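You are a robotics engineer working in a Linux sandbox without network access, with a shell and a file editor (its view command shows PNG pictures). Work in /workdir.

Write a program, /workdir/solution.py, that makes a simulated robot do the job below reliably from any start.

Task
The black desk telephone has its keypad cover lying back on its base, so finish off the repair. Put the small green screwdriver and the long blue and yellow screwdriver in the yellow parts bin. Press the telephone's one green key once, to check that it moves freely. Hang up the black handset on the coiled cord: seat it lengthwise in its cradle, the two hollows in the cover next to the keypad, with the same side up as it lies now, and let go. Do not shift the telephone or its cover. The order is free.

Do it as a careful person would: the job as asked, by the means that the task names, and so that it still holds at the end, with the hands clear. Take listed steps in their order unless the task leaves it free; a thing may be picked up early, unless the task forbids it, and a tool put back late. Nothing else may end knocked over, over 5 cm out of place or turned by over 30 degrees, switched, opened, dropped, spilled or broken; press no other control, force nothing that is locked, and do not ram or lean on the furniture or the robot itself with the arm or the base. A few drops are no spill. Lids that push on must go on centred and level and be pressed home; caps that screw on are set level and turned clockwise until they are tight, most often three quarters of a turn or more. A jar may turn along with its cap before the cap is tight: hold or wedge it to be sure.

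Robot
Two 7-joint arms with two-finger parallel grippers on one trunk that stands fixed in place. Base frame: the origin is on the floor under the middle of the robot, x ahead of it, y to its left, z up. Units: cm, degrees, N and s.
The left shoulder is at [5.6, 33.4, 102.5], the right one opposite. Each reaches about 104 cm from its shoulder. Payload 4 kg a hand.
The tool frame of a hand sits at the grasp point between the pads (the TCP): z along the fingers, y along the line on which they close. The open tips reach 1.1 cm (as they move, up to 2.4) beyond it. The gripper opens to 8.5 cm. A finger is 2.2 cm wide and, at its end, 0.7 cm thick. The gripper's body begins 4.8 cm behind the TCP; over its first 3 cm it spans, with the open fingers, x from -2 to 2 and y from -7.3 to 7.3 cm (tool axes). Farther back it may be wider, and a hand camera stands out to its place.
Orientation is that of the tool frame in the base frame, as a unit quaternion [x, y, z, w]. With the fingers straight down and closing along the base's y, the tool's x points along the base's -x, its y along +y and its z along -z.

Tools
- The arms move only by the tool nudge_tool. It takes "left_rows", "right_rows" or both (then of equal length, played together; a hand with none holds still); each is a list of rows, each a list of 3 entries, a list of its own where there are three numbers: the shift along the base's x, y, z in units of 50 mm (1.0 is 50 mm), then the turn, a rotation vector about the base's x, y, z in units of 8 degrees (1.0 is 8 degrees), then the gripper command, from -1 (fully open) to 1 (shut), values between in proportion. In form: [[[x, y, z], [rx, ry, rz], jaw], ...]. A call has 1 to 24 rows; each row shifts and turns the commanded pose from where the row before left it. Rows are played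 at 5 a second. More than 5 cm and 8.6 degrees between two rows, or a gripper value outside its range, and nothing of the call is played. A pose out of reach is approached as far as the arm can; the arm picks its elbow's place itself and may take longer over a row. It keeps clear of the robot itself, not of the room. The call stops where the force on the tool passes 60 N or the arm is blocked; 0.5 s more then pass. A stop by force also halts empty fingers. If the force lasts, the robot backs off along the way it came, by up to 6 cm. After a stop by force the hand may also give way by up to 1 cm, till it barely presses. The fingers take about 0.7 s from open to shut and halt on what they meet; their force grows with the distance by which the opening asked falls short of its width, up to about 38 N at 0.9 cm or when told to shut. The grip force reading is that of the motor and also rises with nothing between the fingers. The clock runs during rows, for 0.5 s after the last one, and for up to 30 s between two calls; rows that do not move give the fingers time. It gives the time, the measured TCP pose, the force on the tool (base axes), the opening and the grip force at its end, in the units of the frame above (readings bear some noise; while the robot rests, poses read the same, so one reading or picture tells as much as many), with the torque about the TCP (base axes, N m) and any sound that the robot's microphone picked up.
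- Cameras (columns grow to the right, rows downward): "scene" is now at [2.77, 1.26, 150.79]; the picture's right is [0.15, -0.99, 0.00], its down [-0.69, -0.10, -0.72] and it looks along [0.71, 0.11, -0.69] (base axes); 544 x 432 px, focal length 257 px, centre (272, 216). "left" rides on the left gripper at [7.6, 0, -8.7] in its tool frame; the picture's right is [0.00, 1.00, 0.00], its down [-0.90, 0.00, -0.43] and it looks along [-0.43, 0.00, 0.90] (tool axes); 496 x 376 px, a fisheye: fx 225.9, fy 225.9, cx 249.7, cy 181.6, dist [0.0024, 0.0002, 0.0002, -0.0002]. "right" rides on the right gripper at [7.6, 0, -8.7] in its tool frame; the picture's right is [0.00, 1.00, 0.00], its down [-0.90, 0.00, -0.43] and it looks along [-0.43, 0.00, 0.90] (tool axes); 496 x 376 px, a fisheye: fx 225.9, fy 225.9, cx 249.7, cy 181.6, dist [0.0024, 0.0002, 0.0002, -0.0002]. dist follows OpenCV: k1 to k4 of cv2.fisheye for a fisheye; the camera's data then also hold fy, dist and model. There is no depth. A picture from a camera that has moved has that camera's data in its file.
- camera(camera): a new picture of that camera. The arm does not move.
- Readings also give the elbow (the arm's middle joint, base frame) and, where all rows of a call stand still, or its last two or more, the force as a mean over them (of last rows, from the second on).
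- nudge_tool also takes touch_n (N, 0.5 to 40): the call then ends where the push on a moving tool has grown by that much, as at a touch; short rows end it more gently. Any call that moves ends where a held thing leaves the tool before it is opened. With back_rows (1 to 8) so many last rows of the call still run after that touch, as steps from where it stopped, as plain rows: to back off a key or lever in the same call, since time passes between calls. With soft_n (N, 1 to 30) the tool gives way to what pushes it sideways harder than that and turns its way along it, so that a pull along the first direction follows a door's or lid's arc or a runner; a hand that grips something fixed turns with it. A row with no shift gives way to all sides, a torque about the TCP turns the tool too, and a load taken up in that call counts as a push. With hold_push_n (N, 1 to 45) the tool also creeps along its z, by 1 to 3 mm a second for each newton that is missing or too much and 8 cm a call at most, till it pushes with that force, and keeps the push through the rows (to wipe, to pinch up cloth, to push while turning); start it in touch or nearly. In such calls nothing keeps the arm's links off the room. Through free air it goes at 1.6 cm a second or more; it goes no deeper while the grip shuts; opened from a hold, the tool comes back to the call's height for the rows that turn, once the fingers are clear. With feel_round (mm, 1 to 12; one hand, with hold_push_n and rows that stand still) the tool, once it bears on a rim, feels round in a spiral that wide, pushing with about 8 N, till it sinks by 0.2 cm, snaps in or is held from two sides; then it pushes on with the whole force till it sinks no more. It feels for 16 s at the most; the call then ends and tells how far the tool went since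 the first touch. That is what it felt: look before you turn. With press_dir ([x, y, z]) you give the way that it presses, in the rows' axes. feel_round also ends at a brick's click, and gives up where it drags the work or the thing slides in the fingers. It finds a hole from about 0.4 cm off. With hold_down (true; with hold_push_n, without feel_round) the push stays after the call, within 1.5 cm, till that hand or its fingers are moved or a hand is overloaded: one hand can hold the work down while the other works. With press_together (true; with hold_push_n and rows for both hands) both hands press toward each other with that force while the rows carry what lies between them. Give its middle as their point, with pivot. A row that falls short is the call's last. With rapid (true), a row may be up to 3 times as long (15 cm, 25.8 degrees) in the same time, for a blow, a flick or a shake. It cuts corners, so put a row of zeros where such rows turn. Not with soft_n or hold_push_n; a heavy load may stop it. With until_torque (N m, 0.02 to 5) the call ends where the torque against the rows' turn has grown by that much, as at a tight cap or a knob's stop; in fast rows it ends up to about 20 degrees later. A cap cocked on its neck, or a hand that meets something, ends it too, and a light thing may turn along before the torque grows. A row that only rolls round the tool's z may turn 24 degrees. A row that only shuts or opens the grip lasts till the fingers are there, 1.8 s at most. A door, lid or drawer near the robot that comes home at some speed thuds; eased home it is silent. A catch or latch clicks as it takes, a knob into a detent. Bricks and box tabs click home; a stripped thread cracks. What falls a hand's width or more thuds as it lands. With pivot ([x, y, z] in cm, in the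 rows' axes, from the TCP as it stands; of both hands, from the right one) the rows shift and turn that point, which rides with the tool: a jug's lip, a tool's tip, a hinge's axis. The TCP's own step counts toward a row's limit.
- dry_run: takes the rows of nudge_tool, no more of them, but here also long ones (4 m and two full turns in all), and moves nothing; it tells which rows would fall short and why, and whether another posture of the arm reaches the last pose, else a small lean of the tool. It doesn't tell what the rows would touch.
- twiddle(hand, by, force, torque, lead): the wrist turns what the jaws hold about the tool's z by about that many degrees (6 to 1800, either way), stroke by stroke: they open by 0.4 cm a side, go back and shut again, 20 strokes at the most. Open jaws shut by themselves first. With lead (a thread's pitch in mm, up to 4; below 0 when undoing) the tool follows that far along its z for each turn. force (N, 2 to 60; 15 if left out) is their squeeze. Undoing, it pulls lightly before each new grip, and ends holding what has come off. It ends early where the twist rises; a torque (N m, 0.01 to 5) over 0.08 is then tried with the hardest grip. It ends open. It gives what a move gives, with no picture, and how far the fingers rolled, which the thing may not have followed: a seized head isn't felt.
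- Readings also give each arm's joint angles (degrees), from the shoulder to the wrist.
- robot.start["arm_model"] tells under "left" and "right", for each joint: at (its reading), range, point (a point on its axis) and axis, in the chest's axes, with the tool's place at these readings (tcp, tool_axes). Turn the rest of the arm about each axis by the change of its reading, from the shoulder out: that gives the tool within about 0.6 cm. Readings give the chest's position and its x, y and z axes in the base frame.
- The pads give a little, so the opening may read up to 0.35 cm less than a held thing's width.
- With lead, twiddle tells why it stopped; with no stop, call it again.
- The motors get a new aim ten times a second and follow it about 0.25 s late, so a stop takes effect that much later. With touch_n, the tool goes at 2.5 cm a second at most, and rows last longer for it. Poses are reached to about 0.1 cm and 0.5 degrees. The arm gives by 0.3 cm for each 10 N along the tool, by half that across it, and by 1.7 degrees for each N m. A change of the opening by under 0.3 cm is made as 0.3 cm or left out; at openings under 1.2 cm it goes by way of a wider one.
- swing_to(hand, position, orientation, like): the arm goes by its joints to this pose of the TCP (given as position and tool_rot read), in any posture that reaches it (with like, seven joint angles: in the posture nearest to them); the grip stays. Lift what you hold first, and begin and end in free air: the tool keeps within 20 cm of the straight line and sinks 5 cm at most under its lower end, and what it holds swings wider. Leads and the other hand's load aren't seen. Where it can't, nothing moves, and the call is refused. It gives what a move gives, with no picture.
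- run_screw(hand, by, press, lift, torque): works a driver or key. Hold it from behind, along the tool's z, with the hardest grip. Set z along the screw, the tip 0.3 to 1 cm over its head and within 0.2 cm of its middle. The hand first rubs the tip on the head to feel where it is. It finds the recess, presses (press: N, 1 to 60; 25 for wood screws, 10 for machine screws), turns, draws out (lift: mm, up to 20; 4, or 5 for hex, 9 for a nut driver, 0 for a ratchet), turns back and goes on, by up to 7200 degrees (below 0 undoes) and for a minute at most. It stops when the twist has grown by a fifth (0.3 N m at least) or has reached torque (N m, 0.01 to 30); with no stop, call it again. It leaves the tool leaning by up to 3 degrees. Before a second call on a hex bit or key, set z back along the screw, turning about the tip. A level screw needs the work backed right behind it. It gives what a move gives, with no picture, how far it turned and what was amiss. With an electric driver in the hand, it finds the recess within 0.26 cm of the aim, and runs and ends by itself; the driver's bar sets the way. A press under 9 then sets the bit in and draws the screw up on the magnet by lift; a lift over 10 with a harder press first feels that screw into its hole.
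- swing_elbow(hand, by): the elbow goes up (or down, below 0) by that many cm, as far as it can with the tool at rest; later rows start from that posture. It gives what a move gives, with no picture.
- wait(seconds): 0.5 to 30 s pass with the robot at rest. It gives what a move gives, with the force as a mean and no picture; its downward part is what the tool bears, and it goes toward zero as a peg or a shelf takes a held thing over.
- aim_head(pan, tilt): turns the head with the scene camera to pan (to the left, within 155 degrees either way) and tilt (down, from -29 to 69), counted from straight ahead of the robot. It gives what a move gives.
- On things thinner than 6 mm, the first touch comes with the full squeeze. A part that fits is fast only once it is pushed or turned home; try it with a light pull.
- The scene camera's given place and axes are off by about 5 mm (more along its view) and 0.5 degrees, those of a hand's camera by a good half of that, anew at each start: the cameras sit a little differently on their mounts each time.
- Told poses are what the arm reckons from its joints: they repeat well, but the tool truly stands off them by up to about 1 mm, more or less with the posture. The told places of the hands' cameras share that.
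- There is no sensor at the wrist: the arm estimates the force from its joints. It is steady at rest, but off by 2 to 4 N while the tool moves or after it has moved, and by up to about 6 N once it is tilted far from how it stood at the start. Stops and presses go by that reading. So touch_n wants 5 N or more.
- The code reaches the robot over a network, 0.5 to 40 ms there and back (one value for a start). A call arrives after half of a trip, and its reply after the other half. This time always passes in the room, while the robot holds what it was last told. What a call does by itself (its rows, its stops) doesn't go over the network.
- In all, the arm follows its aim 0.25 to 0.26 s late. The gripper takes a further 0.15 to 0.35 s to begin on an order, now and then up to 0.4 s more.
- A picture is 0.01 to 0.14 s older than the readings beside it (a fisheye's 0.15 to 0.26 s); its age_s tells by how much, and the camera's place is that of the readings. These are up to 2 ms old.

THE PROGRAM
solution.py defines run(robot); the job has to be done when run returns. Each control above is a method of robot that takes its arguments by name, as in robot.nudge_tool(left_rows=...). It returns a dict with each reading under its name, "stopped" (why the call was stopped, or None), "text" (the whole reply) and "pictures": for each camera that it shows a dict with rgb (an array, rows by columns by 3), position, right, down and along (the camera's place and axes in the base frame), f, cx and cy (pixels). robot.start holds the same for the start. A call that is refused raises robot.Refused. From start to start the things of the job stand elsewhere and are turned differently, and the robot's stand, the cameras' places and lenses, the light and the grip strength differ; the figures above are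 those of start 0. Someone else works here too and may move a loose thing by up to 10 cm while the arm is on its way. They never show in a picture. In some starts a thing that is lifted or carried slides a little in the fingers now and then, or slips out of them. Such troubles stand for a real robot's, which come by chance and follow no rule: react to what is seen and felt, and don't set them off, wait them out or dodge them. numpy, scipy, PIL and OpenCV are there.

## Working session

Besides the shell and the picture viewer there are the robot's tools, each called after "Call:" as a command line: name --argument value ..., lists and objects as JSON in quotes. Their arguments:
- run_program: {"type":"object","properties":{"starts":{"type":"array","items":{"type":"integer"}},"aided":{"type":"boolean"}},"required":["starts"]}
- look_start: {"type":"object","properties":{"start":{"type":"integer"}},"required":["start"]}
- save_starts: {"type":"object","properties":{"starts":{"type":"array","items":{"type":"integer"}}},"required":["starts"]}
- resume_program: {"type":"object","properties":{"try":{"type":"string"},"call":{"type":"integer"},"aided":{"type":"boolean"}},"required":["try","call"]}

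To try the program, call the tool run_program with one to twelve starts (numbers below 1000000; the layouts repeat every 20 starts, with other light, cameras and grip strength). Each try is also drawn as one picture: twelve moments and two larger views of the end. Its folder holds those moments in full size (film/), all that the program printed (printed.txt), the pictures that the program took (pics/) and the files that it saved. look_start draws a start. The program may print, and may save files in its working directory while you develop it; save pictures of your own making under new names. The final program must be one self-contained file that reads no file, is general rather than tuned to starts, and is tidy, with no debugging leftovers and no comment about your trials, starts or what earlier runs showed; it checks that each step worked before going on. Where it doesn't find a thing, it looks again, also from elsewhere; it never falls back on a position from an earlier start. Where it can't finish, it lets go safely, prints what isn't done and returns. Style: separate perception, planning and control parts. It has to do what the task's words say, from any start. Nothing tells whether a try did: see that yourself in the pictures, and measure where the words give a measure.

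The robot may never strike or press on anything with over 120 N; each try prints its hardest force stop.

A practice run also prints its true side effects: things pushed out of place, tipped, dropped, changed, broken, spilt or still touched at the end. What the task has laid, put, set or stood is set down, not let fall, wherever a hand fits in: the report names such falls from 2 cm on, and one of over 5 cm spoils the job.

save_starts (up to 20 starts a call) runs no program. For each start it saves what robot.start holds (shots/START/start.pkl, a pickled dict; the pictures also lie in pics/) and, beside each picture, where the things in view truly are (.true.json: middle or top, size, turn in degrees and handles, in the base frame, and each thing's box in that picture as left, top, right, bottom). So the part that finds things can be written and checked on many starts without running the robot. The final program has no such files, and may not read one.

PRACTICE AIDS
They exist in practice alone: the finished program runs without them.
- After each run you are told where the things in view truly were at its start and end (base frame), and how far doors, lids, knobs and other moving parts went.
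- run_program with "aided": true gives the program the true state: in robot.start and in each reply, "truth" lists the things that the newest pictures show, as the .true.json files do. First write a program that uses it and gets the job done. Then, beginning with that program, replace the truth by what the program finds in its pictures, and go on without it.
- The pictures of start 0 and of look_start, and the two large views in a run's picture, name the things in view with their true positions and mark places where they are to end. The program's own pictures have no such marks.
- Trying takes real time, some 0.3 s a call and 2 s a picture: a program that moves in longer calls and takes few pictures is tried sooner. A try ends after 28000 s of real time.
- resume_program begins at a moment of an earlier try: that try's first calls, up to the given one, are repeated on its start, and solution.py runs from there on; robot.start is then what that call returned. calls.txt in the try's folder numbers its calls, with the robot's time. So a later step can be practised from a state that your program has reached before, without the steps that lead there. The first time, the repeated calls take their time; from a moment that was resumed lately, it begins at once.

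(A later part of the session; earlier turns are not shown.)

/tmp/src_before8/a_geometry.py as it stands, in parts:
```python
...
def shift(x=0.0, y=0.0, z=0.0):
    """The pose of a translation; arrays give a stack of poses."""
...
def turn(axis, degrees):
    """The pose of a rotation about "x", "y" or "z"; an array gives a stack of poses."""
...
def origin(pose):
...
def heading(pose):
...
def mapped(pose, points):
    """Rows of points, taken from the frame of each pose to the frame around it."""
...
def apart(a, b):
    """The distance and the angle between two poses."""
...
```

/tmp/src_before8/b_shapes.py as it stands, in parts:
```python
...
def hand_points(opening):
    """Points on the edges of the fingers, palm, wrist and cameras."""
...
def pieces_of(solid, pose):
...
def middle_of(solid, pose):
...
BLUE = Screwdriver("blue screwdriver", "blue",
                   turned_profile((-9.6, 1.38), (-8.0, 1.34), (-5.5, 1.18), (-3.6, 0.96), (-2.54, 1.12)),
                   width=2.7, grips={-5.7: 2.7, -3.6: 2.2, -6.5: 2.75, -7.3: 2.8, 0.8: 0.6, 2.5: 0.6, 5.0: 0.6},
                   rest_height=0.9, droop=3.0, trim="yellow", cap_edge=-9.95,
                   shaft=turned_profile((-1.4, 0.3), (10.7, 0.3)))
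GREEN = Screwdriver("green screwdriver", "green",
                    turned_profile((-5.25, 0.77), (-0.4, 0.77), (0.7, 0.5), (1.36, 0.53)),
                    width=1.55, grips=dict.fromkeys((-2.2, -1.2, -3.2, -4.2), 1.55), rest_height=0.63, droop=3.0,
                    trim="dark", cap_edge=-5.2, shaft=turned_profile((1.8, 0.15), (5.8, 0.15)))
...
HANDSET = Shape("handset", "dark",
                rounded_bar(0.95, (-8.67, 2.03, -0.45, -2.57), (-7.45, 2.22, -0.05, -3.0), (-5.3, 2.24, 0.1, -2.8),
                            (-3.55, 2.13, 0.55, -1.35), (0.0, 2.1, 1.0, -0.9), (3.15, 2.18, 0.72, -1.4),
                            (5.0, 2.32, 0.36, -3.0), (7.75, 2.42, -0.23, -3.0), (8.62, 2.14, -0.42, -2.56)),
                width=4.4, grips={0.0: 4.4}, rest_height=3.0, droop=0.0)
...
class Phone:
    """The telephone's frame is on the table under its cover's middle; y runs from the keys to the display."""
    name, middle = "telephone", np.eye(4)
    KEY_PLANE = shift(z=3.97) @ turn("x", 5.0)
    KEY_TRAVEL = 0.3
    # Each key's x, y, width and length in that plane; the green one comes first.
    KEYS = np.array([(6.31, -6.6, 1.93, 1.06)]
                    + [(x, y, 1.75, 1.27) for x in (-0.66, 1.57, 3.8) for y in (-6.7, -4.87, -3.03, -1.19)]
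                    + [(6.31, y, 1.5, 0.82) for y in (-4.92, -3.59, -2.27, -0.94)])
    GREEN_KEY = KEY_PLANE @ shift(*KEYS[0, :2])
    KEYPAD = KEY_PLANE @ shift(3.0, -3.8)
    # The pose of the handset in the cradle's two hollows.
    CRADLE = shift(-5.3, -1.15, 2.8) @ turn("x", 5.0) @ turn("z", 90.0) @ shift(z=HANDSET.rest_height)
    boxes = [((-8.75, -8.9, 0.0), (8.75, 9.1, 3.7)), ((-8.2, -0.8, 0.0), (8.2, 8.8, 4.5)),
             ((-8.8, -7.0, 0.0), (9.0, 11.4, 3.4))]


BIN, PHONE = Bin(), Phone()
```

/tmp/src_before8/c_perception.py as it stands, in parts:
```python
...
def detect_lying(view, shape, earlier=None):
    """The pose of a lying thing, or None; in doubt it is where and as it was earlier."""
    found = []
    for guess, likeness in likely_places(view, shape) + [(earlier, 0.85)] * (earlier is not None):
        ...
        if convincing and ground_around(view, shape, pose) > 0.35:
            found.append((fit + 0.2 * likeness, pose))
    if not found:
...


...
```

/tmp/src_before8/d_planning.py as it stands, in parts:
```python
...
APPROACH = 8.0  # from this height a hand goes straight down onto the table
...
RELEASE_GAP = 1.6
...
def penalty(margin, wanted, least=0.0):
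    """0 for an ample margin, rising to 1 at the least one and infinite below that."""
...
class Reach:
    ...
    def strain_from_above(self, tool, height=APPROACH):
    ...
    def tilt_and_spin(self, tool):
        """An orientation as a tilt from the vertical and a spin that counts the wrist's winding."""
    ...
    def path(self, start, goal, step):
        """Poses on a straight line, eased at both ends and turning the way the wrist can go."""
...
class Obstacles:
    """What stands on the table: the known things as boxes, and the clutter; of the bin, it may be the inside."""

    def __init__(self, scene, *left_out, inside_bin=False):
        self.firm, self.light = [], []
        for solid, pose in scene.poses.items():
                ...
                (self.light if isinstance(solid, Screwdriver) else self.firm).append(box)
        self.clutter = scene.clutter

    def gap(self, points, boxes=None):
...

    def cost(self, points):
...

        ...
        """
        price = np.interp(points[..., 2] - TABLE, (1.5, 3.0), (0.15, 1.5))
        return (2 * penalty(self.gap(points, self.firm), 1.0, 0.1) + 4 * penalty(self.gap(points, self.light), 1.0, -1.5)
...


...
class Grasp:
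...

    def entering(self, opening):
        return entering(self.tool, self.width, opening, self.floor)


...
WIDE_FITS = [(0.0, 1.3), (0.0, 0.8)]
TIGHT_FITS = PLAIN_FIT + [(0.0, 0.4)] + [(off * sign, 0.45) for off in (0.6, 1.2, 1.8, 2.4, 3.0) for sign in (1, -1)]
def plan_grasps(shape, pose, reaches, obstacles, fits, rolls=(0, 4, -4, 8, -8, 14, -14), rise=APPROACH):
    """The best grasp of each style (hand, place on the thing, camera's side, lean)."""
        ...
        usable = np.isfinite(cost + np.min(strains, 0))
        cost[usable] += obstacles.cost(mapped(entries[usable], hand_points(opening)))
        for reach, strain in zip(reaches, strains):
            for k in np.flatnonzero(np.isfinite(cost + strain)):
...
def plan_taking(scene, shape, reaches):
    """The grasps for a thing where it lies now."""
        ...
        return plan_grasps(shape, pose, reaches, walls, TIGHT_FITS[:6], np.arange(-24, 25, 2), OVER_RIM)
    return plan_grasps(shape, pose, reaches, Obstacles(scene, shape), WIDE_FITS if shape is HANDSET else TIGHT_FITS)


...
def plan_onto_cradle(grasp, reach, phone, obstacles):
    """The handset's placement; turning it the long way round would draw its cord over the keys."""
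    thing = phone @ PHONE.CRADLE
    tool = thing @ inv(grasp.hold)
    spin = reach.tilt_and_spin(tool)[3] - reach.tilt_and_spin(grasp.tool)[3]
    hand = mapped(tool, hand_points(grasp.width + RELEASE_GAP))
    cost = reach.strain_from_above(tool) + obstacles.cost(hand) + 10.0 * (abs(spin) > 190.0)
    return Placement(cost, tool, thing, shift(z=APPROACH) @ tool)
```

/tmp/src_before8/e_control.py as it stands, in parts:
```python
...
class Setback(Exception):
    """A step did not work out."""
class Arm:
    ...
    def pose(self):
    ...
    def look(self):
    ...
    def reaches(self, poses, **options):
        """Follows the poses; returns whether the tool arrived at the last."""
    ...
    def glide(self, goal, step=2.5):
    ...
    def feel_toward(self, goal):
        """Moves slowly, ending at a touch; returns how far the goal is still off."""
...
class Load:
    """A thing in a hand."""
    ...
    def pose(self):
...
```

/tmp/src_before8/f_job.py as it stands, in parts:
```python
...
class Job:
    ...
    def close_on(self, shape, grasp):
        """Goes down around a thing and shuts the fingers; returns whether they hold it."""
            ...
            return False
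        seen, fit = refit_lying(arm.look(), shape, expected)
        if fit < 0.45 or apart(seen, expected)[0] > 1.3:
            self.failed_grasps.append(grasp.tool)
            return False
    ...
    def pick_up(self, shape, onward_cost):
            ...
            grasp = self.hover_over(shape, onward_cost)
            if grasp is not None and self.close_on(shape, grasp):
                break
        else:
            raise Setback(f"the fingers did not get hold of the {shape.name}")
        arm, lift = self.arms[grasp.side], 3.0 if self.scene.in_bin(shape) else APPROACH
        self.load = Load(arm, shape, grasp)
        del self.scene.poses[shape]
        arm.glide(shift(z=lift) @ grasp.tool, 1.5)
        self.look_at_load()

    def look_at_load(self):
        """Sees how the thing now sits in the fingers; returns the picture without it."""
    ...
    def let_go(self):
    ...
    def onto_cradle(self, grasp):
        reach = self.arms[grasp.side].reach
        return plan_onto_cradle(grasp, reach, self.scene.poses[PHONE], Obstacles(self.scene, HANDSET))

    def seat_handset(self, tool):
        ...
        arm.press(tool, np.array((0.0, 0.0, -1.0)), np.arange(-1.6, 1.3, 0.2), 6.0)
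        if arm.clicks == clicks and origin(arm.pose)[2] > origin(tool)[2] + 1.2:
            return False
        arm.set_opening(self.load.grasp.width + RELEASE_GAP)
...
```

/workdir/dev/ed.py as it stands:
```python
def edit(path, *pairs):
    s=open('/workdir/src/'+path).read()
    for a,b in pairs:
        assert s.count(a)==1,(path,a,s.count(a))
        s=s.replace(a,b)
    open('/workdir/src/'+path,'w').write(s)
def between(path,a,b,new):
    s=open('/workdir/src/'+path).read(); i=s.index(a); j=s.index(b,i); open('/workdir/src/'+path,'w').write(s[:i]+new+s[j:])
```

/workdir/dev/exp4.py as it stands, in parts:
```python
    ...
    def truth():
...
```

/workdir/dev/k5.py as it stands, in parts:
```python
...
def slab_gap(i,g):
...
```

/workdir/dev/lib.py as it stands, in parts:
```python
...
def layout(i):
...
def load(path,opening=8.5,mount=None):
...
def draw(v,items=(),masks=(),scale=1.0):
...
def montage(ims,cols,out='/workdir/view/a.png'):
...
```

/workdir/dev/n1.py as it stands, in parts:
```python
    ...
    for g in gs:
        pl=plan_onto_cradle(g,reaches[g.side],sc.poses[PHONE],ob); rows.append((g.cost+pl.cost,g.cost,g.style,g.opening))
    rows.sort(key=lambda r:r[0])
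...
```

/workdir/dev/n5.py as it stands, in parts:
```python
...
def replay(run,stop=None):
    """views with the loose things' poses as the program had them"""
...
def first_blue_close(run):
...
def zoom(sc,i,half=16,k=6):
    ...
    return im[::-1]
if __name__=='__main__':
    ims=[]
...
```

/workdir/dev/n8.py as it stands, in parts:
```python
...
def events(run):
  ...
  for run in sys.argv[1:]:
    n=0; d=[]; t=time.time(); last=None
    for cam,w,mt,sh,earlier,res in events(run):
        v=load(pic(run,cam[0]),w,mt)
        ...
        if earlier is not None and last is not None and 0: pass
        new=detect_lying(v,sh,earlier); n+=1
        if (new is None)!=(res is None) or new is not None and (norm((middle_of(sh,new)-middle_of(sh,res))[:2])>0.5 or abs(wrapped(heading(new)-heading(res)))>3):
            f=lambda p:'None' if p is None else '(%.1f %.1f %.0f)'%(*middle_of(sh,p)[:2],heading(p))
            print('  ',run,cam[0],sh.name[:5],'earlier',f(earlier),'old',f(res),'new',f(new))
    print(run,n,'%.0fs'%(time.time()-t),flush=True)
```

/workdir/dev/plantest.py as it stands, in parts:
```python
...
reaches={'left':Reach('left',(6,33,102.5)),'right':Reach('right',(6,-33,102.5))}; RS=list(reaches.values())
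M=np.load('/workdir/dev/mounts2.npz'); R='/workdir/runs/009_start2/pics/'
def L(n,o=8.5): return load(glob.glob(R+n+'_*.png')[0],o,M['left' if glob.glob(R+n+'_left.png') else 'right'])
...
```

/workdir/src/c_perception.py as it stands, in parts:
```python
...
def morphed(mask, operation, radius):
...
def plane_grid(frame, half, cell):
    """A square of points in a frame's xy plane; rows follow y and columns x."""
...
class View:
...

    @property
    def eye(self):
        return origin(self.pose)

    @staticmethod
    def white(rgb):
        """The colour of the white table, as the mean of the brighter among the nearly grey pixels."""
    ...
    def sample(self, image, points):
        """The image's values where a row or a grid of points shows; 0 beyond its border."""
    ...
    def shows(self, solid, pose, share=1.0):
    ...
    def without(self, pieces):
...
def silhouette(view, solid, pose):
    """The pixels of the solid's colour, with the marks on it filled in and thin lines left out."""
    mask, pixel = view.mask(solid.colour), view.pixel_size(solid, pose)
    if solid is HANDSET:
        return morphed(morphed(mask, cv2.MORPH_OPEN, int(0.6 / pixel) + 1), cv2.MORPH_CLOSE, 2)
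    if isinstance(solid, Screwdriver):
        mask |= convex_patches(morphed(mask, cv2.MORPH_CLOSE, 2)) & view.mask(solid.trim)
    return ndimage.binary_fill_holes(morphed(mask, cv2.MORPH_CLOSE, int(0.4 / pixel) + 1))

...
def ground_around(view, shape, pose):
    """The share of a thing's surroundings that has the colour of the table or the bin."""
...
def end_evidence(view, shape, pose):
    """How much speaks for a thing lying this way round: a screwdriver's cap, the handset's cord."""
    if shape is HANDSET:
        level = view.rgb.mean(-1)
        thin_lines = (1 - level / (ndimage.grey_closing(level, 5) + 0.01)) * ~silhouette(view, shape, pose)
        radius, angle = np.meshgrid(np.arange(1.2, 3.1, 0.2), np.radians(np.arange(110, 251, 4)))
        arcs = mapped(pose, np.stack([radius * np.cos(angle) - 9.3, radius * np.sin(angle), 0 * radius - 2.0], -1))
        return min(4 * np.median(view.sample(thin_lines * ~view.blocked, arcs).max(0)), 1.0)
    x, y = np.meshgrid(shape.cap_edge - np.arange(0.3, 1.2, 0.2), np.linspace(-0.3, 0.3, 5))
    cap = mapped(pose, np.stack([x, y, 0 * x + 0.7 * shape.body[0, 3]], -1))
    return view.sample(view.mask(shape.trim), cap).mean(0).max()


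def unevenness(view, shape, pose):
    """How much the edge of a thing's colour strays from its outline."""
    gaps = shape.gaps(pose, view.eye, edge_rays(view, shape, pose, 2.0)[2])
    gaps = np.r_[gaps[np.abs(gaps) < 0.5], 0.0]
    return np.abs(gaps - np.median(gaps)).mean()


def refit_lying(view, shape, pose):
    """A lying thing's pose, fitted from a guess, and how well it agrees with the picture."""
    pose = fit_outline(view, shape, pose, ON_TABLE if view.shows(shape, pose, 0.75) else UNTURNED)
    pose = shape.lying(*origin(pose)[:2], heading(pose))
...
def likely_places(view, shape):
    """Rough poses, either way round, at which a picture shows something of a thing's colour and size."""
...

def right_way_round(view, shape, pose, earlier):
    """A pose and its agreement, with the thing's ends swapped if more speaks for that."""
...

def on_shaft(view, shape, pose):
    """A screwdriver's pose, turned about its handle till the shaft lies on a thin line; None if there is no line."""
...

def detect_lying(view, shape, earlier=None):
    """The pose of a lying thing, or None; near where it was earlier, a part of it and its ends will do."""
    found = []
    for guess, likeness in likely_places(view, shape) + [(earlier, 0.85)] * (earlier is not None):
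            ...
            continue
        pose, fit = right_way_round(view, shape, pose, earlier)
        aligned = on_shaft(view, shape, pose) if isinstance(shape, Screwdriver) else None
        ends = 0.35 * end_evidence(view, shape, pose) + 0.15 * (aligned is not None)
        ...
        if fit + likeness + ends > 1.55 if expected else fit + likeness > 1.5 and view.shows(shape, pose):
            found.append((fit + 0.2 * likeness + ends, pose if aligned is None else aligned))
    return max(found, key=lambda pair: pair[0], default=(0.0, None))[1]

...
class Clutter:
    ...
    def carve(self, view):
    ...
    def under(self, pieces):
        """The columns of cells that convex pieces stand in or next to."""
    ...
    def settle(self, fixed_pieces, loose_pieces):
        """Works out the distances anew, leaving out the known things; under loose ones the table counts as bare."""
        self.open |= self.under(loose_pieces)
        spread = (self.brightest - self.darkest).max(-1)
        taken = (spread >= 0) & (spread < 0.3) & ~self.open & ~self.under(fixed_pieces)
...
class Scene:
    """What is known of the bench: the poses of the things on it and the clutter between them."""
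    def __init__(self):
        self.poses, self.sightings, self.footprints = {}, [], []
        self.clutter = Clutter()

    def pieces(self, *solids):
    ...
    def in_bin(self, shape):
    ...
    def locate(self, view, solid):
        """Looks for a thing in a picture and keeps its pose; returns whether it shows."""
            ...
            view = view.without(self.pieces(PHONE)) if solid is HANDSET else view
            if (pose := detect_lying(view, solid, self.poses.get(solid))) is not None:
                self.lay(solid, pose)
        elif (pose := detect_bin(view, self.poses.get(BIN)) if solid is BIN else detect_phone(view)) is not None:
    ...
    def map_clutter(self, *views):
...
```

```bash
cd /workdir/dev; cat > /tmp/e2.py <<'EOF'
import sys; sys.path.insert(0,'/workdir/dev')
from ed import *
between('c_perception.py','def right_way_round(','def on_shaft(','''def right_way_round(view, shape, pose, earlier, certainty):
    """A pose with its ends the likelier way round, its agreement, and the certainty of that choice.

    For a thing that has not moved, the certainty adds up from picture to picture.
    """
    about_turn = shape.middle @ turn("z", 180.0) @ inv(shape.middle)
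    ways = [refit_lying(view, shape, guess) for guess in (pose, pose @ about_turn)]
    outline_weight = 30.0 * view.shows(shape, pose)
    this, other = (end_evidence(view, shape, way) - outline_weight * unevenness(view, shape, way) for way, _ in ways)
    lead = np.clip(this - other, -1.0, 1.0)
    if earlier is not None:
        unmoved = norm(middle_of(shape, pose) - middle_of(shape, earlier)) < 2.0
        lead += (certainty if unmoved else 0.3) * (pose[:3, 0] @ earlier[:3, 0])
    return *ways[int(lead < 0)], min(abs(lead), 3.0)


''')
edit('c_perception.py',
('''def detect_lying(view, shape, earlier=None):
    """The pose of a lying thing, or None; near where it was earlier, a part of it and its ends will do."""
''','''def detect_lying(view, shape, earlier, earlier_certainty):
    """The pose of a lying thing, or None, and the certainty of its ends; near the earlier pose, a part of it will do."""
'''),
('''        pose, fit = right_way_round(view, shape, pose, earlier)
''','''        pose, fit, certainty = right_way_round(view, shape, pose, earlier, earlier_certainty)
'''),
('''pose if aligned is None else aligned))
    return max(found, key=lambda pair: pair[0], default=(0.0, None))[1]''','''pose if aligned is None else aligned, certainty))
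    return max(found, key=lambda entry: entry[0], default=(0.0, None, earlier_certainty))[1:]'''),
('''    if solid is HANDSET:
        return morphed(''','''    if solid is HANDSET:
        # Deep shadows are dark too, but not as dark as the handset.
        level = view.rgb.mean(-1)
        mask &= level < np.median(view.sample(level, mapped(pose, solid.body[:, :3]))) + 0.185
        return morphed('''),
('''        self.poses, self.sightings, self.footprints = {}, [], []
''','''        self.poses, self.certainties, self.sightings, self.footprints = {}, {}, [], []
'''),
('''            if (pose := detect_lying(view, solid, self.poses.get(solid))) is not None:
''','''            pose, self.certainties[solid] = detect_lying(view, solid, self.poses.get(solid), self.certainties.get(solid))
            if pose is not None:
'''),
)
EOF
python /tmp/e2.py; sed -i 's/new=detect_lying(v,sh,earlier); n+=1/new,cert[sh]=detect_lying(v,sh,earlier,cert.get(sh,0.0)); n+=1\n        if sh is HANDSET: hs+=" %d:%s"%(cam[0],"-" if new is None else "%.1f%s"%(cert[sh],"!" if abs(wrapped(heading(new)+104))>30 else ""))/; s/n=0; d=\[\]/n=0; cert={}; hs=""; d=[]/; s/print(run,n,/print(run,hs,n,/; s/for cam,w,mt,sh,earlier,res in events(run):/mine={}\n    for cam,w,mt,sh,earlier,res in events(run):\n        if sh is not HANDSET: continue\n        earlier=mine.get(sh)/; s/        if (new is None)!=/        if new is not None: mine[sh]=new\n        if (new is None)!=/' n8.py; (python n8.py 021_start34 019_start20 019_start24 019_start30 020_start22 020_start26 020_start27 020_start28 021_start47 019_start39 > /tmp/r1.txt 2>&1 &) ; timeout 570 python n8.py 020_start44 021_start29 021_start31 021_start32 021_start33 021_start35 021_start36 021_start37 021_start38 021_start40 021_start41 > /tmp/r2.txt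 2>&1; sleep 10; cat /tmp/r1.txt /tmp/r2.txt
```

```text
021_start34  5:1.0 193:2.0 197:3.0 201:3.0 237:- 361:- 364:- 7 15s
   019_start20 146 hands earlier (51.2 17.2 -105) old (51.2 17.3 -105) new (53.1 24.6 -106)
   019_start20 150 hands earlier (53.1 24.6 -106) old (51.2 17.2 -105) new (51.4 18.2 -105)
019_start20  5:1.0 143:2.0 146:0.9 150:1.0 4 10s
   019_start24 203 hands earlier (47.9 20.8 -104) old (47.9 20.7 -104) new (48.5 23.3 -104)
019_start24  5:0.9 112:1.9 136:2.9 159:3.0 196:3.0 199:3.0 203:1.3 7 16s
   019_start30 122 hands earlier (51.2 10.1 -105) old (51.2 10.2 -104) new (53.3 17.7 -108)
019_start30  5:0.9 119:1.9 122:0.5 126:1.3 4 11s
020_start22  5:0.9 119:1.9 122:2.9 126:3.0 4 11s
020_start26  5:1.0 116:2.0 119:3.0 123:3.0 4 10s
020_start27  5:0.5 115:1.5 182:2.5 185:3.0 189:3.0 5 12s
020_start28  5:1.0 116:2.0 119:2.6 123:3.0 4 13s
   021_start47 5 hands earlier None old (48.3 20.3 -105) new (48.6 21.2 75)
021_start47  5:0.0! 170:1.0 173:1.5 177:2.4 4 9s
019_start39  5:1.0 145:2.0 148:2.7 152:3.0 4 11s
020_start44  5:0.5 113:1.5 150:2.5 153:3.0 157:3.0 5 12s
021_start29  5:1.0 137:2.0 140:2.9 144:3.0 4 12s
   021_start31 121 hands earlier (37.0 3.1 -105) old (37.2 4.1 76) new (37.0 3.2 -105)
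   021_start31 131 hands earlier (37.0 3.2 -105) old (36.5 3.2 -105) new (37.0 3.1 -104)
021_start31  5:1.0 117:2.0 121:1.5 124:2.5 127:2.2 131:2.4 6 17s
021_start32  5:0.9 157:1.9 160:2.9 164:3.0 4 9s
   021_start33 183 hands earlier (44.3 9.9 -105) old (44.9 4.0 -58) new (45.4 3.5 -58)
   021_start33 187 hands earlier (45.4 3.5 -58) old (45.4 3.1 -58) new (45.7 2.5 -58)
021_start33  5:1.0 159:2.0 162:2.1 166:2.2 183:1.0! 187:2.0! 191:3.0! 7 18s
021_start35  5:1.0 156:2.0 159:2.8 163:3.0 4 11s
   021_start36 153 hands earlier (44.1 10.2 -105) old (44.4 11.1 76) new (44.1 10.2 -104)
021_start36  5:1.0 146:1.8 149:1.3 153:0.3 158:1.3 161:2.3 165:3.0 7 19s
021_start37  5:1.0 144:1.3 147:1.3 151:0.3 4 10s
   021_start38 130 hands earlier (37.1 10.1 -104) old (37.3 11.1 76) new (37.1 10.1 -104)
021_start38  5:0.3 122:1.3 126:2.0 130:1.0 135:2.0 138:3.0 142:3.0 7 16s
021_start40  5:0.9 143:1.9 146:2.9 150:3.0 4 6s
021_start41  5:0.3 151:1.3 154:1.4 158:1.3 4 6s
```

```bash
cd /workdir/dev; cat > n9.py <<'EOF'
from n8 import *
ims=[]
for run,calls in [('019_start20',(146,)),('019_start24',(203,)),('019_start30',(122,)),('021_start33',(183,187,191))]:
    for cam,w,mt,sh,earlier,res in events(run):
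        if cam[0] in calls and sh is HANDSET:
            v=load(pic(run,cam[0]),w,mt).without(pieces_of(PHONE,layout(int(run.split('start')[1]))[1]))
            for guess,lk in likely_places(v,sh)+[(earlier,0.85)]:
                pose,fit=refit_lying(v,sh,guess); s=''
                if fit+lk<1.1: continue
                for g in (pose,pose@turn('z',180)):
                    p,f=refit_lying(v,sh,g); s+=' | %s yaw %.0f fit %.2f end %.2f unev %.3f'%(origin(p)[:2],heading(p),f,end_evidence(v,sh,p),unevenness(v,sh,p))
                print(run,cam[0],'lk %.2f fit %.2f gr %.2f shows %d'%(lk,fit,ground_around(v,sh,pose),v.shows(sh,pose)),s)
            ims.append(draw(v,[(sh,res)],[silhouette(v,sh,res)],1.1))
montage(ims,3)
EOF
python n9.py
```

```text
019_start20 146 lk 0.71 fit 0.56 gr 0.29 shows 0  | [22.4  31.52] yaw 90 fit 0.55 end 0.09 unev 0.159 | [22.45 31.33] yaw -87 fit 0.53 end 0.10 unev 0.165
019_start20 146 lk 0.63 fit 0.94 gr 0.77 shows 1  | [51.28 17.68] yaw 75 fit 0.94 end 0.08 unev 0.089 | [51.28 17.66] yaw -105 fit 0.95 end 0.07 unev 0.047
019_start20 146 lk 0.62 fit 0.70 gr 0.54 shows 1  | [53.31 24.98] yaw 74 fit 0.70 end 0.00 unev 0.149 | [53.27 25.04] yaw -106 fit 0.70 end 1.00 unev 0.165
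019_start20 146 lk 0.85 fit 0.95 gr 0.78 shows 1  | [51.28 17.66] yaw -105 fit 0.95 end 0.07 unev 0.047 | [51.28 17.68] yaw 75 fit 0.94 end 0.08 unev 0.089
019_start24 203 lk 0.67 fit 0.73 gr 0.68 shows 1  | [48.56 23.44] yaw 75 fit 0.71 end 0.00 unev 0.119 | [48.46 23.06] yaw -105 fit 0.75 end 0.09 unev 0.103
019_start24 203 lk 0.85 fit 0.96 gr 0.81 shows 1  | [47.98 21.2 ] yaw -104 fit 0.95 end 0.19 unev 0.061 | [47.93 21.2 ] yaw 76 fit 0.96 end 0.10 unev 0.094
019_start30 122 lk 0.67 fit 0.93 gr 0.80 shows 1  | [51.3  10.73] yaw 76 fit 0.92 end 0.08 unev 0.111 | [51.34 10.67] yaw -104 fit 0.94 end 0.09 unev 0.061
019_start30 122 lk 0.64 fit 0.56 gr 0.29 shows 0  | [22.03 22.06] yaw 88 fit 0.56 end 0.10 unev 0.133 | [22.06 22.34] yaw -90 fit 0.56 end 0.00 unev 0.136
019_start30 122 lk 0.61 fit 0.69 gr 0.59 shows 1  | [53.35 18.01] yaw 74 fit 0.68 end 0.00 unev 0.139 | [53.33 17.88] yaw -108 fit 0.67 end 1.00 unev 0.167
019_start30 122 lk 0.85 fit 0.94 gr 0.80 shows 1  | [51.34 10.67] yaw -105 fit 0.94 end 0.10 unev 0.060 | [51.3  10.72] yaw 76 fit 0.92 end 0.08 unev 0.110
021_start33 183 lk 0.80 fit 0.80 gr 0.88 shows 1  | [44.99  3.78] yaw 121 fit 0.80 end 0.11 unev 0.148 | [45.15  3.76] yaw -57 fit 0.86 end 1.00 unev 0.153
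021_start33 187 lk 0.79 fit 0.86 gr 0.91 shows 1  | [45.74  2.6 ] yaw 123 fit 0.86 end 0.06 unev 0.178 | [45.6   2.71] yaw -58 fit 0.88 end 1.00 unev 0.139
021_start33 187 lk 0.62 fit 0.51 gr 0.41 shows 1  | [ 42.98 -12.36] yaw 128 fit 0.54 end 0.00 unev 0.147 | [ 43.05 -12.66] yaw -53 fit 0.56 end 0.15 unev 0.165
021_start33 187 lk 0.85 fit 0.83 gr 0.87 shows 1  | [45.47  2.92] yaw -58 fit 0.88 end 1.00 unev 0.129 | [45.52  2.88] yaw 123 fit 0.87 end 0.06 unev 0.178
021_start33 191 lk 0.74 fit 0.81 gr 0.88 shows 1  | [45.36  3.14] yaw 124 fit 0.78 end 0.09 unev 0.162 | [45.26  3.16] yaw -56 fit 0.80 end 1.00 unev 0.133
021_start33 191 lk 0.85 fit 0.79 gr 0.90 shows 1  | [45.55  2.7 ] yaw -56 fit 0.82 end 1.00 unev 0.123 | [45.41  2.75] yaw 125 fit 0.80 end 0.06 unev 0.138
```

View /workdir/view/a.png

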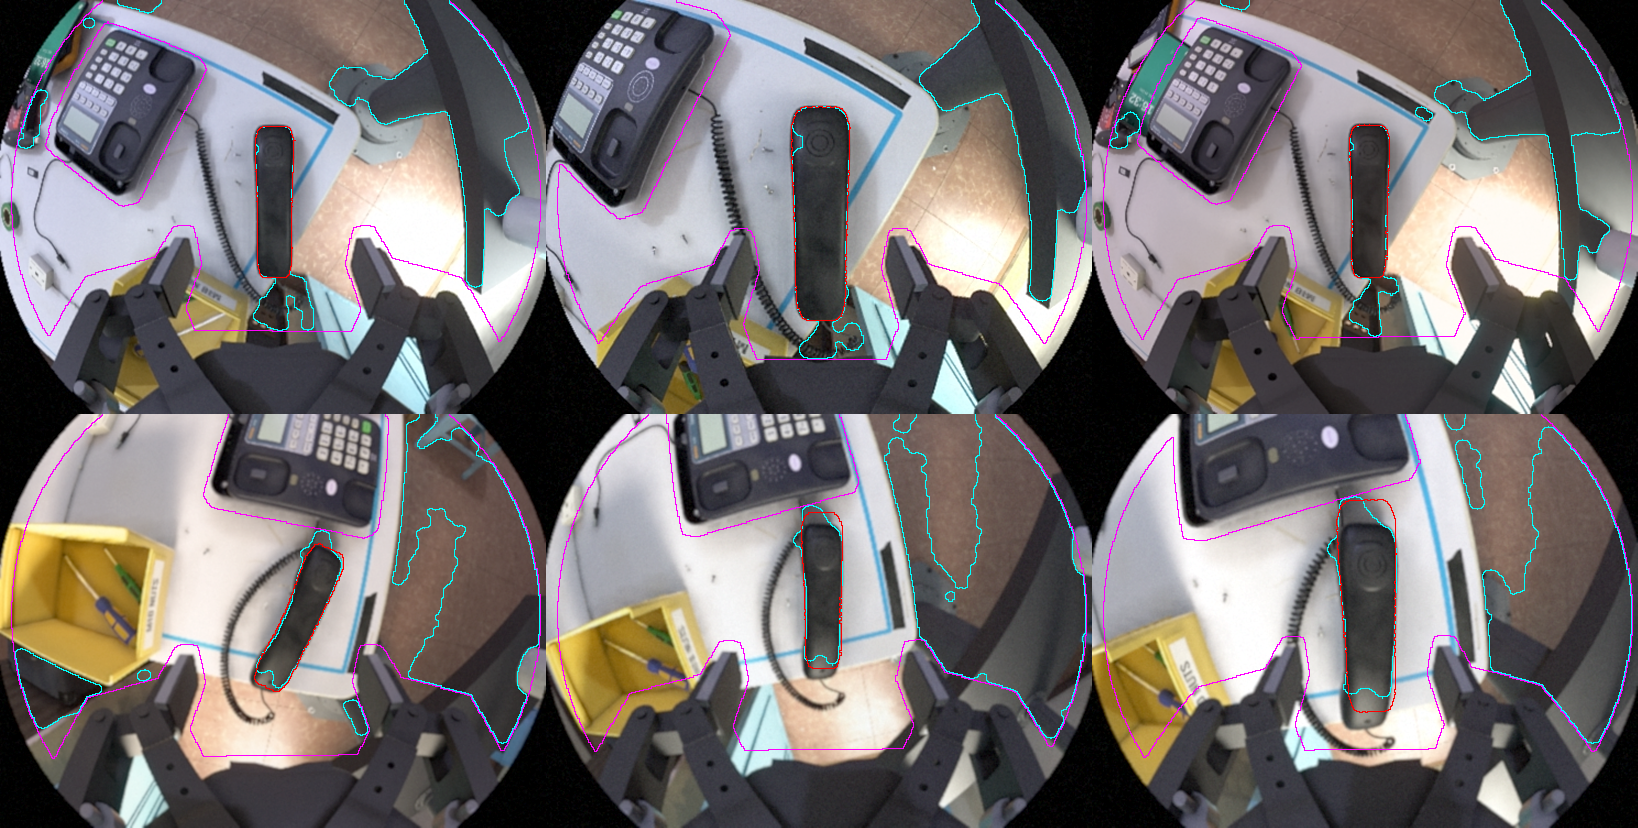

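```bash
cd /workdir/dev; python - <<'EOF'
from ed import *
edit('c_perception.py',('fit + 0.2 * likeness + ends, pose','fit + 0.2 * likeness, pose'))
EOF
cat > n11.py <<'EOF'
from n8 import *
import pickle
V=pickle.load(open('/tmp/hviews.pkl','rb')); cur=None
for run,cam,path,w,mt in V:
    i=int(run.split('start')[1]); truth=layout(i)[3]@turn('z',-0.3); sh=HANDSET
    v=load(path,w,mt).without(pieces_of(PHONE,layout(i)[1]))
    r=[refit_lying(v,sh,g) for g in (truth,truth@turn('z',180))]
    e=[end_evidence(v,sh,p) for p,f in r]; u=[unevenness(v,sh,p) for p,f in r]
    sl=np.degrees(np.arctan2(mapped(inv(truth),[v.eye])[0,0],mapped(inv(truth),[v.eye])[0,2]))
    if run!=cur: print('\n'+run[9:],end=' '); cur=run
    print('| %s%d d%.0f s%.0f c%+.1f o%+.1f'%(cam[1][0],cam[0],norm(v.eye-origin(truth)),sl,e[0]-e[1],30*(u[1]-u[0])*v.shows(sh,truth)),end=' ')
EOF
python n11.py
```

```text
20 | s5 d88 s21 c+0.8 o+0.8 | l143 d29 s2 c+0.9 o+1.4 | l146 d29 s9 c-0.0 o+1.3 | l150 d20 s12 c+0.2 o+0.9 
24 | s5 d87 s23 c+0.4 o+0.6 | l112 d33 s5 c+0.9 o+0.9 | l136 d33 s5 c+0.9 o+0.9 | l159 d33 s3 c+0.9 o+0.8 | l196 d28 s1 c+0.9 o+1.3 | l199 d28 s10 c-0.0 o+0.9 | l203 d19 s13 c+0.1 o+0.9 
30 | s5 d88 s16 c+0.2 o+0.8 | l119 d28 s-0 c+0.9 o+1.8 | l122 d28 s9 c+0.0 o+1.5 | l126 d20 s12 c+0.9 o+1.3 
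39 | s5 d85 s21 c+0.2 o+0.9 | l145 d28 s2 c+0.9 o+1.0 | l148 d28 s9 c+0.0 o+0.7 | l152 d20 s13 c-0.0 o+1.1 
22 | s5 d80 s13 c+0.7 o+0.2 | l119 d29 s5 c+0.1 o+1.5 | l122 d28 s14 c+0.3 o+1.1 | l126 d20 s19 c+0.9 o+2.2 
26 | s5 d81 s13 c+0.9 o+0.9 | l116 d29 s3 c+0.8 o+1.2 | l119 d29 s9 c+0.0 o+1.5 | l123 d20 s13 c+0.2 o+1.4 
27 | s5 d87 s22 c+0.1 o+0.4 | l115 d33 s3 c+0.9 o+0.9 | l182 d29 s1 c+0.9 o+0.4 | l185 d29 s9 c+0.0 o+0.4 | l189 d20 s13 c+0.7 o-0.2 
28 | s5 d80 s14 c+0.3 o+0.9 | l116 d28 s5 c+0.6 o+0.8 | l119 d28 s13 c+0.0 o+0.5 | l123 d19 s20 c+0.8 o+2.1 
30 | s5 d88 s16 c+0.2 o+0.7 | l147 d28 s-0 c+0.9 o+1.8 | l150 d28 s9 c+0.0 o+1.7 | l154 d20 s12 c+0.6 o+1.5 
44 | s5 d88 s22 c+0.1 o+0.4 | l113 d33 s5 c+0.8 o+0.3 | l150 d28 s2 c+0.9 o+0.8 | l153 d28 s9 c+0.0 o+0.6 | l157 d20 s13 c+0.0 o+1.0 
29 | s5 d83 s11 c+0.5 o+0.6 | l137 d28 s4 c+0.3 o+1.1 | l140 d28 s9 c-0.0 o+0.9 | l144 d20 s13 c+0.0 o+1.1 
31 | s5 d80 s9 c+0.9 o+2.4 | r117 d29 s-6 c+0.9 o+0.7 | l121 d27 s17 c-0.0 o-0.4 | l124 d28 s5 c+0.3 o+1.1 | l127 d27 s17 c-0.0 o-0.3 | l131 d19 s24 c-0.0 o+1.1 
32 | s5 d81 s13 c+0.9 o+0.0 | l157 d29 s4 c+0.2 o+1.3 | l160 d29 s9 c-0.0 o+1.3 | l164 d20 s13 c+0.9 o+1.1 
33 | s5 d84 s15 c+0.8 o+0.7 | l159 d29 s3 c+0.1 o+0.9 | l162 d24 s31 c+0.1 o+0.0 | l166 d16 s48 c+0.1 o+0.0 
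34 | s5 d81 s13 c+0.9 o+0.7 | r193 d28 s-5 c+0.9 o+1.4 | l197 d29 s9 c+0.0 o+1.6 | l201 d20 s13 c+0.4 o+0.9 
35 | s5 d86 s18 c+0.3 o+1.5 | l156 d29 s1 c+0.9 o+0.7 | l159 d29 s8 c+0.1 o+0.7 | l163 d20 s12 c+0.9 o+0.5 
36 | s5 d84 s15 c+0.8 o+0.4 | l146 d29 s2 c+0.3 o+0.5 | l149 d26 s-26 c-0.0 o-0.4 | l153 d18 s-40 c+0.0 o-1.9 | l158 d29 s0 c+0.7 o+0.3 | l161 d27 s17 c+0.0 o+1.1 | l165 d20 s24 c+0.0 o+1.3 
37 | s5 d82 s12 c+0.9 o+0.5 | l144 d28 s-0 c+0.9 o+1.1 | l147 d24 s-26 c-0.4 o+0.4 | l151 d17 s-40 c-0.3 o-0.3 
38 | s5 d80 s15 c+0.1 o+0.2 | r122 d29 s3 c+0.9 o+1.6 | l126 d26 s-23 c+0.9 o-0.2 | l130 d18 s-35 c-0.1 o-1.3 | l135 d28 s3 c+0.9 o+1.8 | l138 d28 s14 c+0.0 o+1.2 | l142 d19 s20 c+0.9 o+2.3 
40 | s5 d89 s21 c+0.3 o+0.5 | l143 d29 s0 c+0.8 o+1.2 | l146 d28 s11 c+0.0 o+1.8 | l150 d20 s16 c-0.0 o+1.1 
41 | s5 d85 s20 c+0.3 o-0.2 | l151 d28 s2 c+0.9 o+0.8 | l154 d30 s-1 c-0.1 o+0.2 | l158 d20 s-2 c-0.1 o+0.0 
47 | s5 d87 s23 c+0.1 o-0.2 | l170 d29 s2 c+0.9 o+0.6 | l173 d28 s9 c+0.0 o+0.6 | l177 d20 s13 c+0.0 o+0.8 
```

```bash
cd /workdir/dev; cat > /tmp/e3.py <<'EOF'
import sys; sys.path.insert(0,'/workdir/dev')
from ed import *
edit('c_perception.py',
('''    outline_weight = 30.0 * view.shows(shape, pose)
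''','''    along, _, above = mapped(inv(pose), [view.eye])[0]
    outline_weight = 30.0 * (view.shows(shape, pose) and abs(along) < 0.45 * above)
'''),
('''        """Works out the distances anew, leaving out the known things; under loose ones the table counts as bare."""
        self.open |= self.under(loose_pieces)
''','''        """Works out the distances anew, leaving out the known things; the room that a loose one takes is empty."""
        for corners in loose_pieces:
            self.open[self.levels < corners[:, 2].max() + self.CELL] |= self.under([corners])
'''))
edit('b_shapes.py',
('0.8: 0.6, 2.5: 0.6, 5.0: 0.6}','2.5: 0.6, 5.0: 0.6, 7.5: 0.6}'),
('''    boxes = [((-8.75, -8.9, 0.0), (8.75, 9.1, 3.7)), ((-8.2, -0.8, 0.0), (8.2, 8.8, 4.5)),
             ((-8.8, -7.0, 0.0), (9.0, 11.4, 3.4))]''','''    boxes = [((-8.75, -8.9, 0.0), (8.75, 9.1, 3.7)), ((-8.2, 1.5, 0.0), (8.2, 8.8, 4.5)),
             ((-1.6, -3.0, 0.0), (8.2, 1.5, 4.1)), ((-8.8, -7.0, 0.0), (9.0, 11.4, 3.4))]'''))
edit('d_planning.py',
('''    """What stands on the table: the known things as boxes, and the clutter; of the bin, it may be the inside."""

    def __init__(self, scene, *left_out, inside_bin=False):
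''','''    """What stands on the table: the known things as boxes, and the clutter; of the bin, it may be the inside."""

    def __init__(self, scene, *left_out, inside_bin=False, clutter_weight=1.0):
'''),
('''        self.clutter = scene.clutter
''','''        self.clutter, self.clutter_weight = scene.clutter, clutter_weight
'''),
('''        price = np.interp(''','''        price = self.clutter_weight * np.interp('''),
('''        cost[usable] += obstacles.cost(mapped(entries[usable], hand_points(opening)))
''','''        closing = np.linspace(opening, width, 1 + int(opening - width))
        cost[usable] += np.max([obstacles.cost(mapped(entering(tools[usable], width, gap, floor), hand_points(gap)))
                                for gap in closing], 0)
'''),
('''    return plan_grasps(shape, pose, reaches, Obstacles(scene, shape), WIDE_FITS if shape is HANDSET else TIGHT_FITS)
''','''    if shape is HANDSET:
        # The fingertips stay above the small things around the handset.
        return plan_grasps(shape, pose, reaches, Obstacles(scene, shape, clutter_weight=0.0), WIDE_FITS, (0,))
    return plan_grasps(shape, pose, reaches, Obstacles(scene, shape), TIGHT_FITS)


def plan_drag(scene, shape, grasp, reach):
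    """Where to draw a screwdriver that lies under something or is only held by its shaft; None if it can be lifted."""
    obstacles, radii = Obstacles(scene, shape), shape.rod[:, 3]
    rod = mapped(grasp.tool @ grasp.hold, shape.rod[:, :3])
    overhung = (scene.clutter.gap(rod + (0, 0, 2.5)) < np.minimum(radii + 0.2, 1.0)).any()
    if scene.in_bin(shape) or not (overhung or grasp.on_shaft):
        return None
    offsets = plane_grid(shift(z=0.3), 6.0, 0.5).reshape(-1, 3)
    rods, tools = rod + offsets[:, None], shift(*offsets.T) @ grasp.tool
    room = np.minimum(scene.clutter.gap(rods + (0, 0, 1.5)), obstacles.gap(rods[..., None, :])) - radii
    hand = mapped(tools, hand_points(grasp.width + RELEASE_GAP))
    cost = (2 * penalty(room, 1.0 + 1.5 * radii, -1.5).sum(1) + obstacles.cost(hand) + reach.strain_from_above(tools)
            + 0.1 * norm(offsets, axis=1))
    return tools[np.argmin(cost)]
'''),
('''    def entering(self, opening):
        return entering(self.tool''','''    @property
    def on_shaft(self):
        return self.width < 1.0

    def entering(self, opening):
        return entering(self.tool'''),
('''    """The handset's placement; turning it the long way round would draw its cord over the keys."""
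    thing = phone @ PHONE.CRADLE
    tool = thing @ inv(grasp.hold)
    spin = reach.tilt_and_spin(tool)[3] - reach.tilt_and_spin(grasp.tool)[3]
''','''    """The handset's placement; its cord's end has to swing round on the side away from the keys."""
    thing = phone @ PHONE.CRADLE
    tool = thing @ inv(grasp.hold)
    spin = reach.tilt_and_spin(tool)[3] - reach.tilt_and_spin(grasp.tool)[3]
    proper_spin = heading(PHONE.CRADLE) - heading(inv(phone) @ grasp.tool @ grasp.hold)
'''),
('10.0 * (abs(spin) > 190.0)','10.0 * (abs(spin - proper_spin) > 180.0)'))
edit('f_job.py',
('''        seen, fit = refit_lying(arm.look(), shape, expected)
        if fit < 0.45 or apart(seen, expected)[0] > 1.3:
''','''        seen, fit = refit_lying(arm.look(), shape, expected)
        if not grasp.on_shaft and (fit < 0.45 or apart(seen, expected)[0] > 1.3):
'''),
('''            if grasp is not None and self.close_on(shape, grasp):
                break
        else:
            raise Setback(f"the fingers did not get hold of the {shape.name}")
        arm, lift = self.arms[grasp.side], 3.0 if self.scene.in_bin(shape) else APPROACH
        self.load = Load(arm, shape, grasp)
        del self.scene.poses[shape]
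        arm.glide(shift(z=lift) @ grasp.tool, 1.5)
        self.look_at_load()
''','''            if grasp is None or not self.close_on(shape, grasp):
                continue
            arm, lift = self.arms[grasp.side], 3.0 if self.scene.in_bin(shape) else APPROACH
            in_the_open = None if shape is HANDSET else plan_drag(self.scene, shape, grasp, arm.reach)
            self.load = Load(arm, shape, grasp)
            del self.scene.poses[shape]
            if in_the_open is None:
                arm.glide(shift(z=lift) @ grasp.tool, 1.5)
                self.look_at_load()
                return
            arm.feel_toward(in_the_open)
            self.let_go()
        raise Setback(f"the fingers did not get hold of the {shape.name}")
'''),
('''        if arm.clicks == clicks and origin(arm.pose)[2] > origin(tool)[2] + 1.2:
''','''        if origin(arm.pose)[2] > origin(tool)[2] + 0.5:
'''),
('''self.scene.poses[PHONE], Obstacles(self.scene, HANDSET))''','''self.scene.poses[PHONE], Obstacles(self.scene, HANDSET, clutter_weight=0.0))'''))
EOF
python /tmp/e3.py; ./build.sh; sed -i 's/plan_onto_cradle(g,reaches\[g.side\],sc.poses\[PHONE\],ob)/plan_onto_cradle(g,reaches[g.side],sc.poses[PHONE],ob)/' n1.py; python n1.py
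cat > n13.py <<'EOF'
from n5 import *
def build2(run,stop):
    i=int(run.split('start')[1]); sc=Scene(); B,Pn=layout(i)[:2]
    for c,v,p in replay(run,stop):
        sc.poses={BIN:B,PHONE:Pn,**p}
        sc.clutter.carve(v.without(sc.pieces(PHONE,BIN))); last=v
        for k in sc.pieces(BLUE,GREEN,HANDSET): sc.clutter.open[sc.clutter.levels<k[:,2].max()+0.4]|=sc.clutter.under([k])
    sc.certainties[BLUE]=2.0; sc.locate(last,BLUE); sc.map_clutter(); return sc
if __name__=='__main__':
  ims=[]
  for a in sys.argv[1:]:
    run,_,stop=a.partition(':'); i=int(run.split('start')[1])
    sc=build2(run,int(stop) if stop else first_blue_close(run)); t=time.time()
    gs=sorted(plan_taking(sc,BLUE,RS),key=lambda g:g.cost); t=time.time()-t; g=gs[0]
    rod=mapped(g.tool@g.hold,BLUE.rod[:,:3]); over=(sc.clutter.gap(rod+(0,0,2.5))-np.minimum(BLUE.rod[:,3]+0.2,1)).min()
    d=plan_drag(sc,BLUE,g,reaches[g.side])
    print(a,'%.1fs'%t,' | '.join('%s o%.1f %.1f'%(str(g.style).replace("'","").replace(' ',''),g.opening,g.cost) for g in gs[:3]),'over %.1f'%over,'slab %.1f'%slab_gap(i,g),'drag',None if d is None else origin(d)-origin(g.tool),flush=True)
    ims.append(zoom(sc,i,16,4))
  montage(ims,4)
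EOF
python n13.py 021_start34:90 021_start34:113 021_start34:139 021_start34:145 021_start40 021_start33 021_start31 021_start29 021_start32 021_start35 021_start36 021_start41
```

```text
1960 solution.py
0 [69. -2.] 0.7(0.0) l 0 -6 o7 | 0.7(0.0) r 0 -6 o7 | 0.9(0.0) l 0 0 o7 | 0.9(0.0) r 0 0 o7
1 [61. -2.] 0.7(0.0) l 0 -6 o7 | 0.8(0.1) r 0 -6 o7 | 0.9(0.1) l 0 0 o7 | 1.1(0.1) l 0 -12 o7
2 [54. -9.] 0.7(0.0) l 0 -6 o7 | 0.9(0.2) r 0 -6 o7 | 1.1(0.1) l 0 -12 o7 | 1.1(0.2) l 0 0 o7
3 [ 65. -20.] 0.7(0.0) r 0 -6 o7 | 0.9(0.0) r 0 0 o7 | 1.1(0.1) r 0 -12 o7 | 1.2(0.0) r 0 6 o7
4 [65.  1.] 0.7(0.0) l 0 -6 o7 | 0.8(0.1) r 0 -6 o7 | 0.9(0.0) l 0 0 o7 | 1.1(0.1) l 0 -12 o7
5 [61. -9.] 0.7(0.0) l 0 -6 o7 | 0.7(0.0) r 0 -6 o7 | 0.9(0.0) l 0 0 o7 | 0.9(0.0) r 0 0 o7
6 [ 58. -13.] 0.7(0.0) l 0 -6 o7 | 0.7(0.0) r 0 -6 o7 | 0.9(0.0) l 0 0 o7 | 0.9(0.0) r 0 0 o7
7 [65.  1.] 0.7(0.0) l 0 -6 o7 | 0.8(0.1) r 0 -6 o7 | 0.9(0.0) l 0 0 o7 | 1.1(0.1) l 0 -12 o7
8 [54. -9.] 0.7(0.0) l 0 -6 o7 | 0.9(0.2) r 0 -6 o7 | 1.1(0.1) l 0 -12 o7 | 1.1(0.2) l 0 0 o7
9 [ 61. -16.] 0.7(0.0) r 0 -6 o7 | 0.7(0.0) l 0 -6 o7 | 0.9(0.0) r 0 0 o7 | 0.9(0.0) l 0 0 o7
10 [69. -9.] 0.7(0.0) r 0 -6 o7 | 0.9(0.0) r 0 0 o7 | 1.1(0.1) r 0 -12 o7 | 1.2(0.0) l 0 0 o7
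11 [ 54. -16.] 0.7(0.0) l 0 -6 o7 | 0.8(0.1) r 0 -6 o7 | 0.9(0.0) l 0 0 o7 | 0.9(0.0) r 0 0 o7
12 [ 58. -13.] 0.7(0.0) l 0 -6 o7 | 0.7(0.0) r 0 -6 o7 | 0.9(0.0) l 0 0 o7 | 0.9(0.0) r 0 0 o7
13 [61. -9.] 0.7(0.0) l 0 -6 o7 | 0.7(0.0) r 0 -6 o7 | 0.9(0.0) l 0 0 o7 | 0.9(0.0) r 0 0 o7
14 [ 58. -13.] 0.7(0.0) l 0 -6 o7 | 0.7(0.0) r 0 -6 o7 | 0.9(0.0) l 0 0 o7 | 0.9(0.0) r 0 0 o7
15 [65. -6.] 0.7(0.0) l 0 -6 o7 | 0.7(0.0) r 0 -6 o7 | 0.9(0.0) l 0 0 o7 | 0.9(0.0) r 0 0 o7
16 [61. -9.] 0.7(0.0) l 0 -6 o7 | 0.7(0.0) r 0 -6 o7 | 0.9(0.0) l 0 0 o7 | 0.9(0.0) r 0 0 o7
17 [ 58. -13.] 0.7(0.0) l 0 -6 o7 | 0.7(0.0) r 0 -6 o7 | 0.9(0.0) l 0 0 o7 | 0.9(0.0) r 0 0 o7
18 [54. -9.] 0.7(0.0) l 0 -6 o7 | 0.9(0.2) r 0 -6 o7 | 1.1(0.1) l 0 -12 o7 | 1.1(0.2) l 0 0 o7
19 [61. -2.] 0.7(0.0) l 0 -6 o7 | 0.8(0.1) r 0 -6 o7 | 0.9(0.1) l 0 0 o7 | 1.1(0.1) l 0 -12 o7
021_start34:90 3.1s (right,-5.7,0,-12) o3.5 1.8 | (right,-5.7,180,12) o3.5 1.8 | (right,-5.7,180,6) o3.5 1.8 over 1.4 slab 1.0 drag None
021_start34:113 4.1s (right,-7.3,180,0) o3.6 2.1 | (right,-7.3,0,0) o3.6 2.3 | (right,-7.3,180,6) o3.6 3.0 over 2.4 slab 0.7 drag None
021_start34:139 3.0s (right,5.0,180,6) o1.4 7.1 | (right,5.0,180,12) o1.4 7.3 | (right,7.5,180,-12) o1.4 7.4 over -1.0 slab 0.1 drag [1.  1.5 0.3]
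021_start34:145 3.1s (right,5.0,180,6) o1.4 6.7 | (right,5.0,180,12) o1.4 6.7 | (right,7.5,180,-6) o1.4 7.0 over -1.0 slab 0.2 drag [1.  1.5 0.3]
021_start40 2.6s (right,-7.3,180,30) o3.6 3.9 | (right,-7.3,0,-30) o3.6 3.9 | (right,-6.5,180,30) o3.5 5.7 over 1.3 slab 0.7 drag None
021_start33 4.0s (right,-5.7,0,-18) o3.5 2.5 | (right,-5.7,180,18) o3.5 2.5 | (right,-5.7,180,12) o3.5 3.0 over 1.6 slab 0.6 drag None
021_start31 3.8s (right,-3.6,180,-6) o3.0 1.5 | (right,-3.6,0,6) o3.0 1.5 | (right,-5.7,0,-12) o3.5 1.9 over 1.9 slab 0.5 drag None
021_start29 4.0s (right,-5.7,0,-12) o3.5 1.9 | (right,-5.7,180,12) o3.5 1.9 | (right,-5.7,0,-18) o3.5 2.3 over 1.7 slab 1.1 drag None
021_start32 2.9s (right,-5.7,0,-18) o3.5 3.0 | (right,-5.7,180,18) o3.5 3.0 | (right,-5.7,0,-12) o3.5 3.1 over 1.5 slab 0.5 drag None
021_start35 2.5s (right,-7.3,180,24) o3.6 2.5 | (right,-7.3,0,-24) o3.6 2.5 | (right,-7.3,180,18) o3.6 2.7 over 1.5 slab 1.4 drag None
021_start36 2.3s (right,-5.7,180,12) o3.5 2.3 | (right,-5.7,0,-12) o3.5 2.4 | (right,-7.3,180,18) o3.6 2.4 over 1.6 slab 1.1 drag None
021_start41 2.5s (right,-7.3,180,18) o3.6 1.9 | (right,-6.5,180,18) o3.5 2.0 | (right,-7.3,0,-18) o3.6 2.1 over 0.6 slab 1.9 drag None
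```

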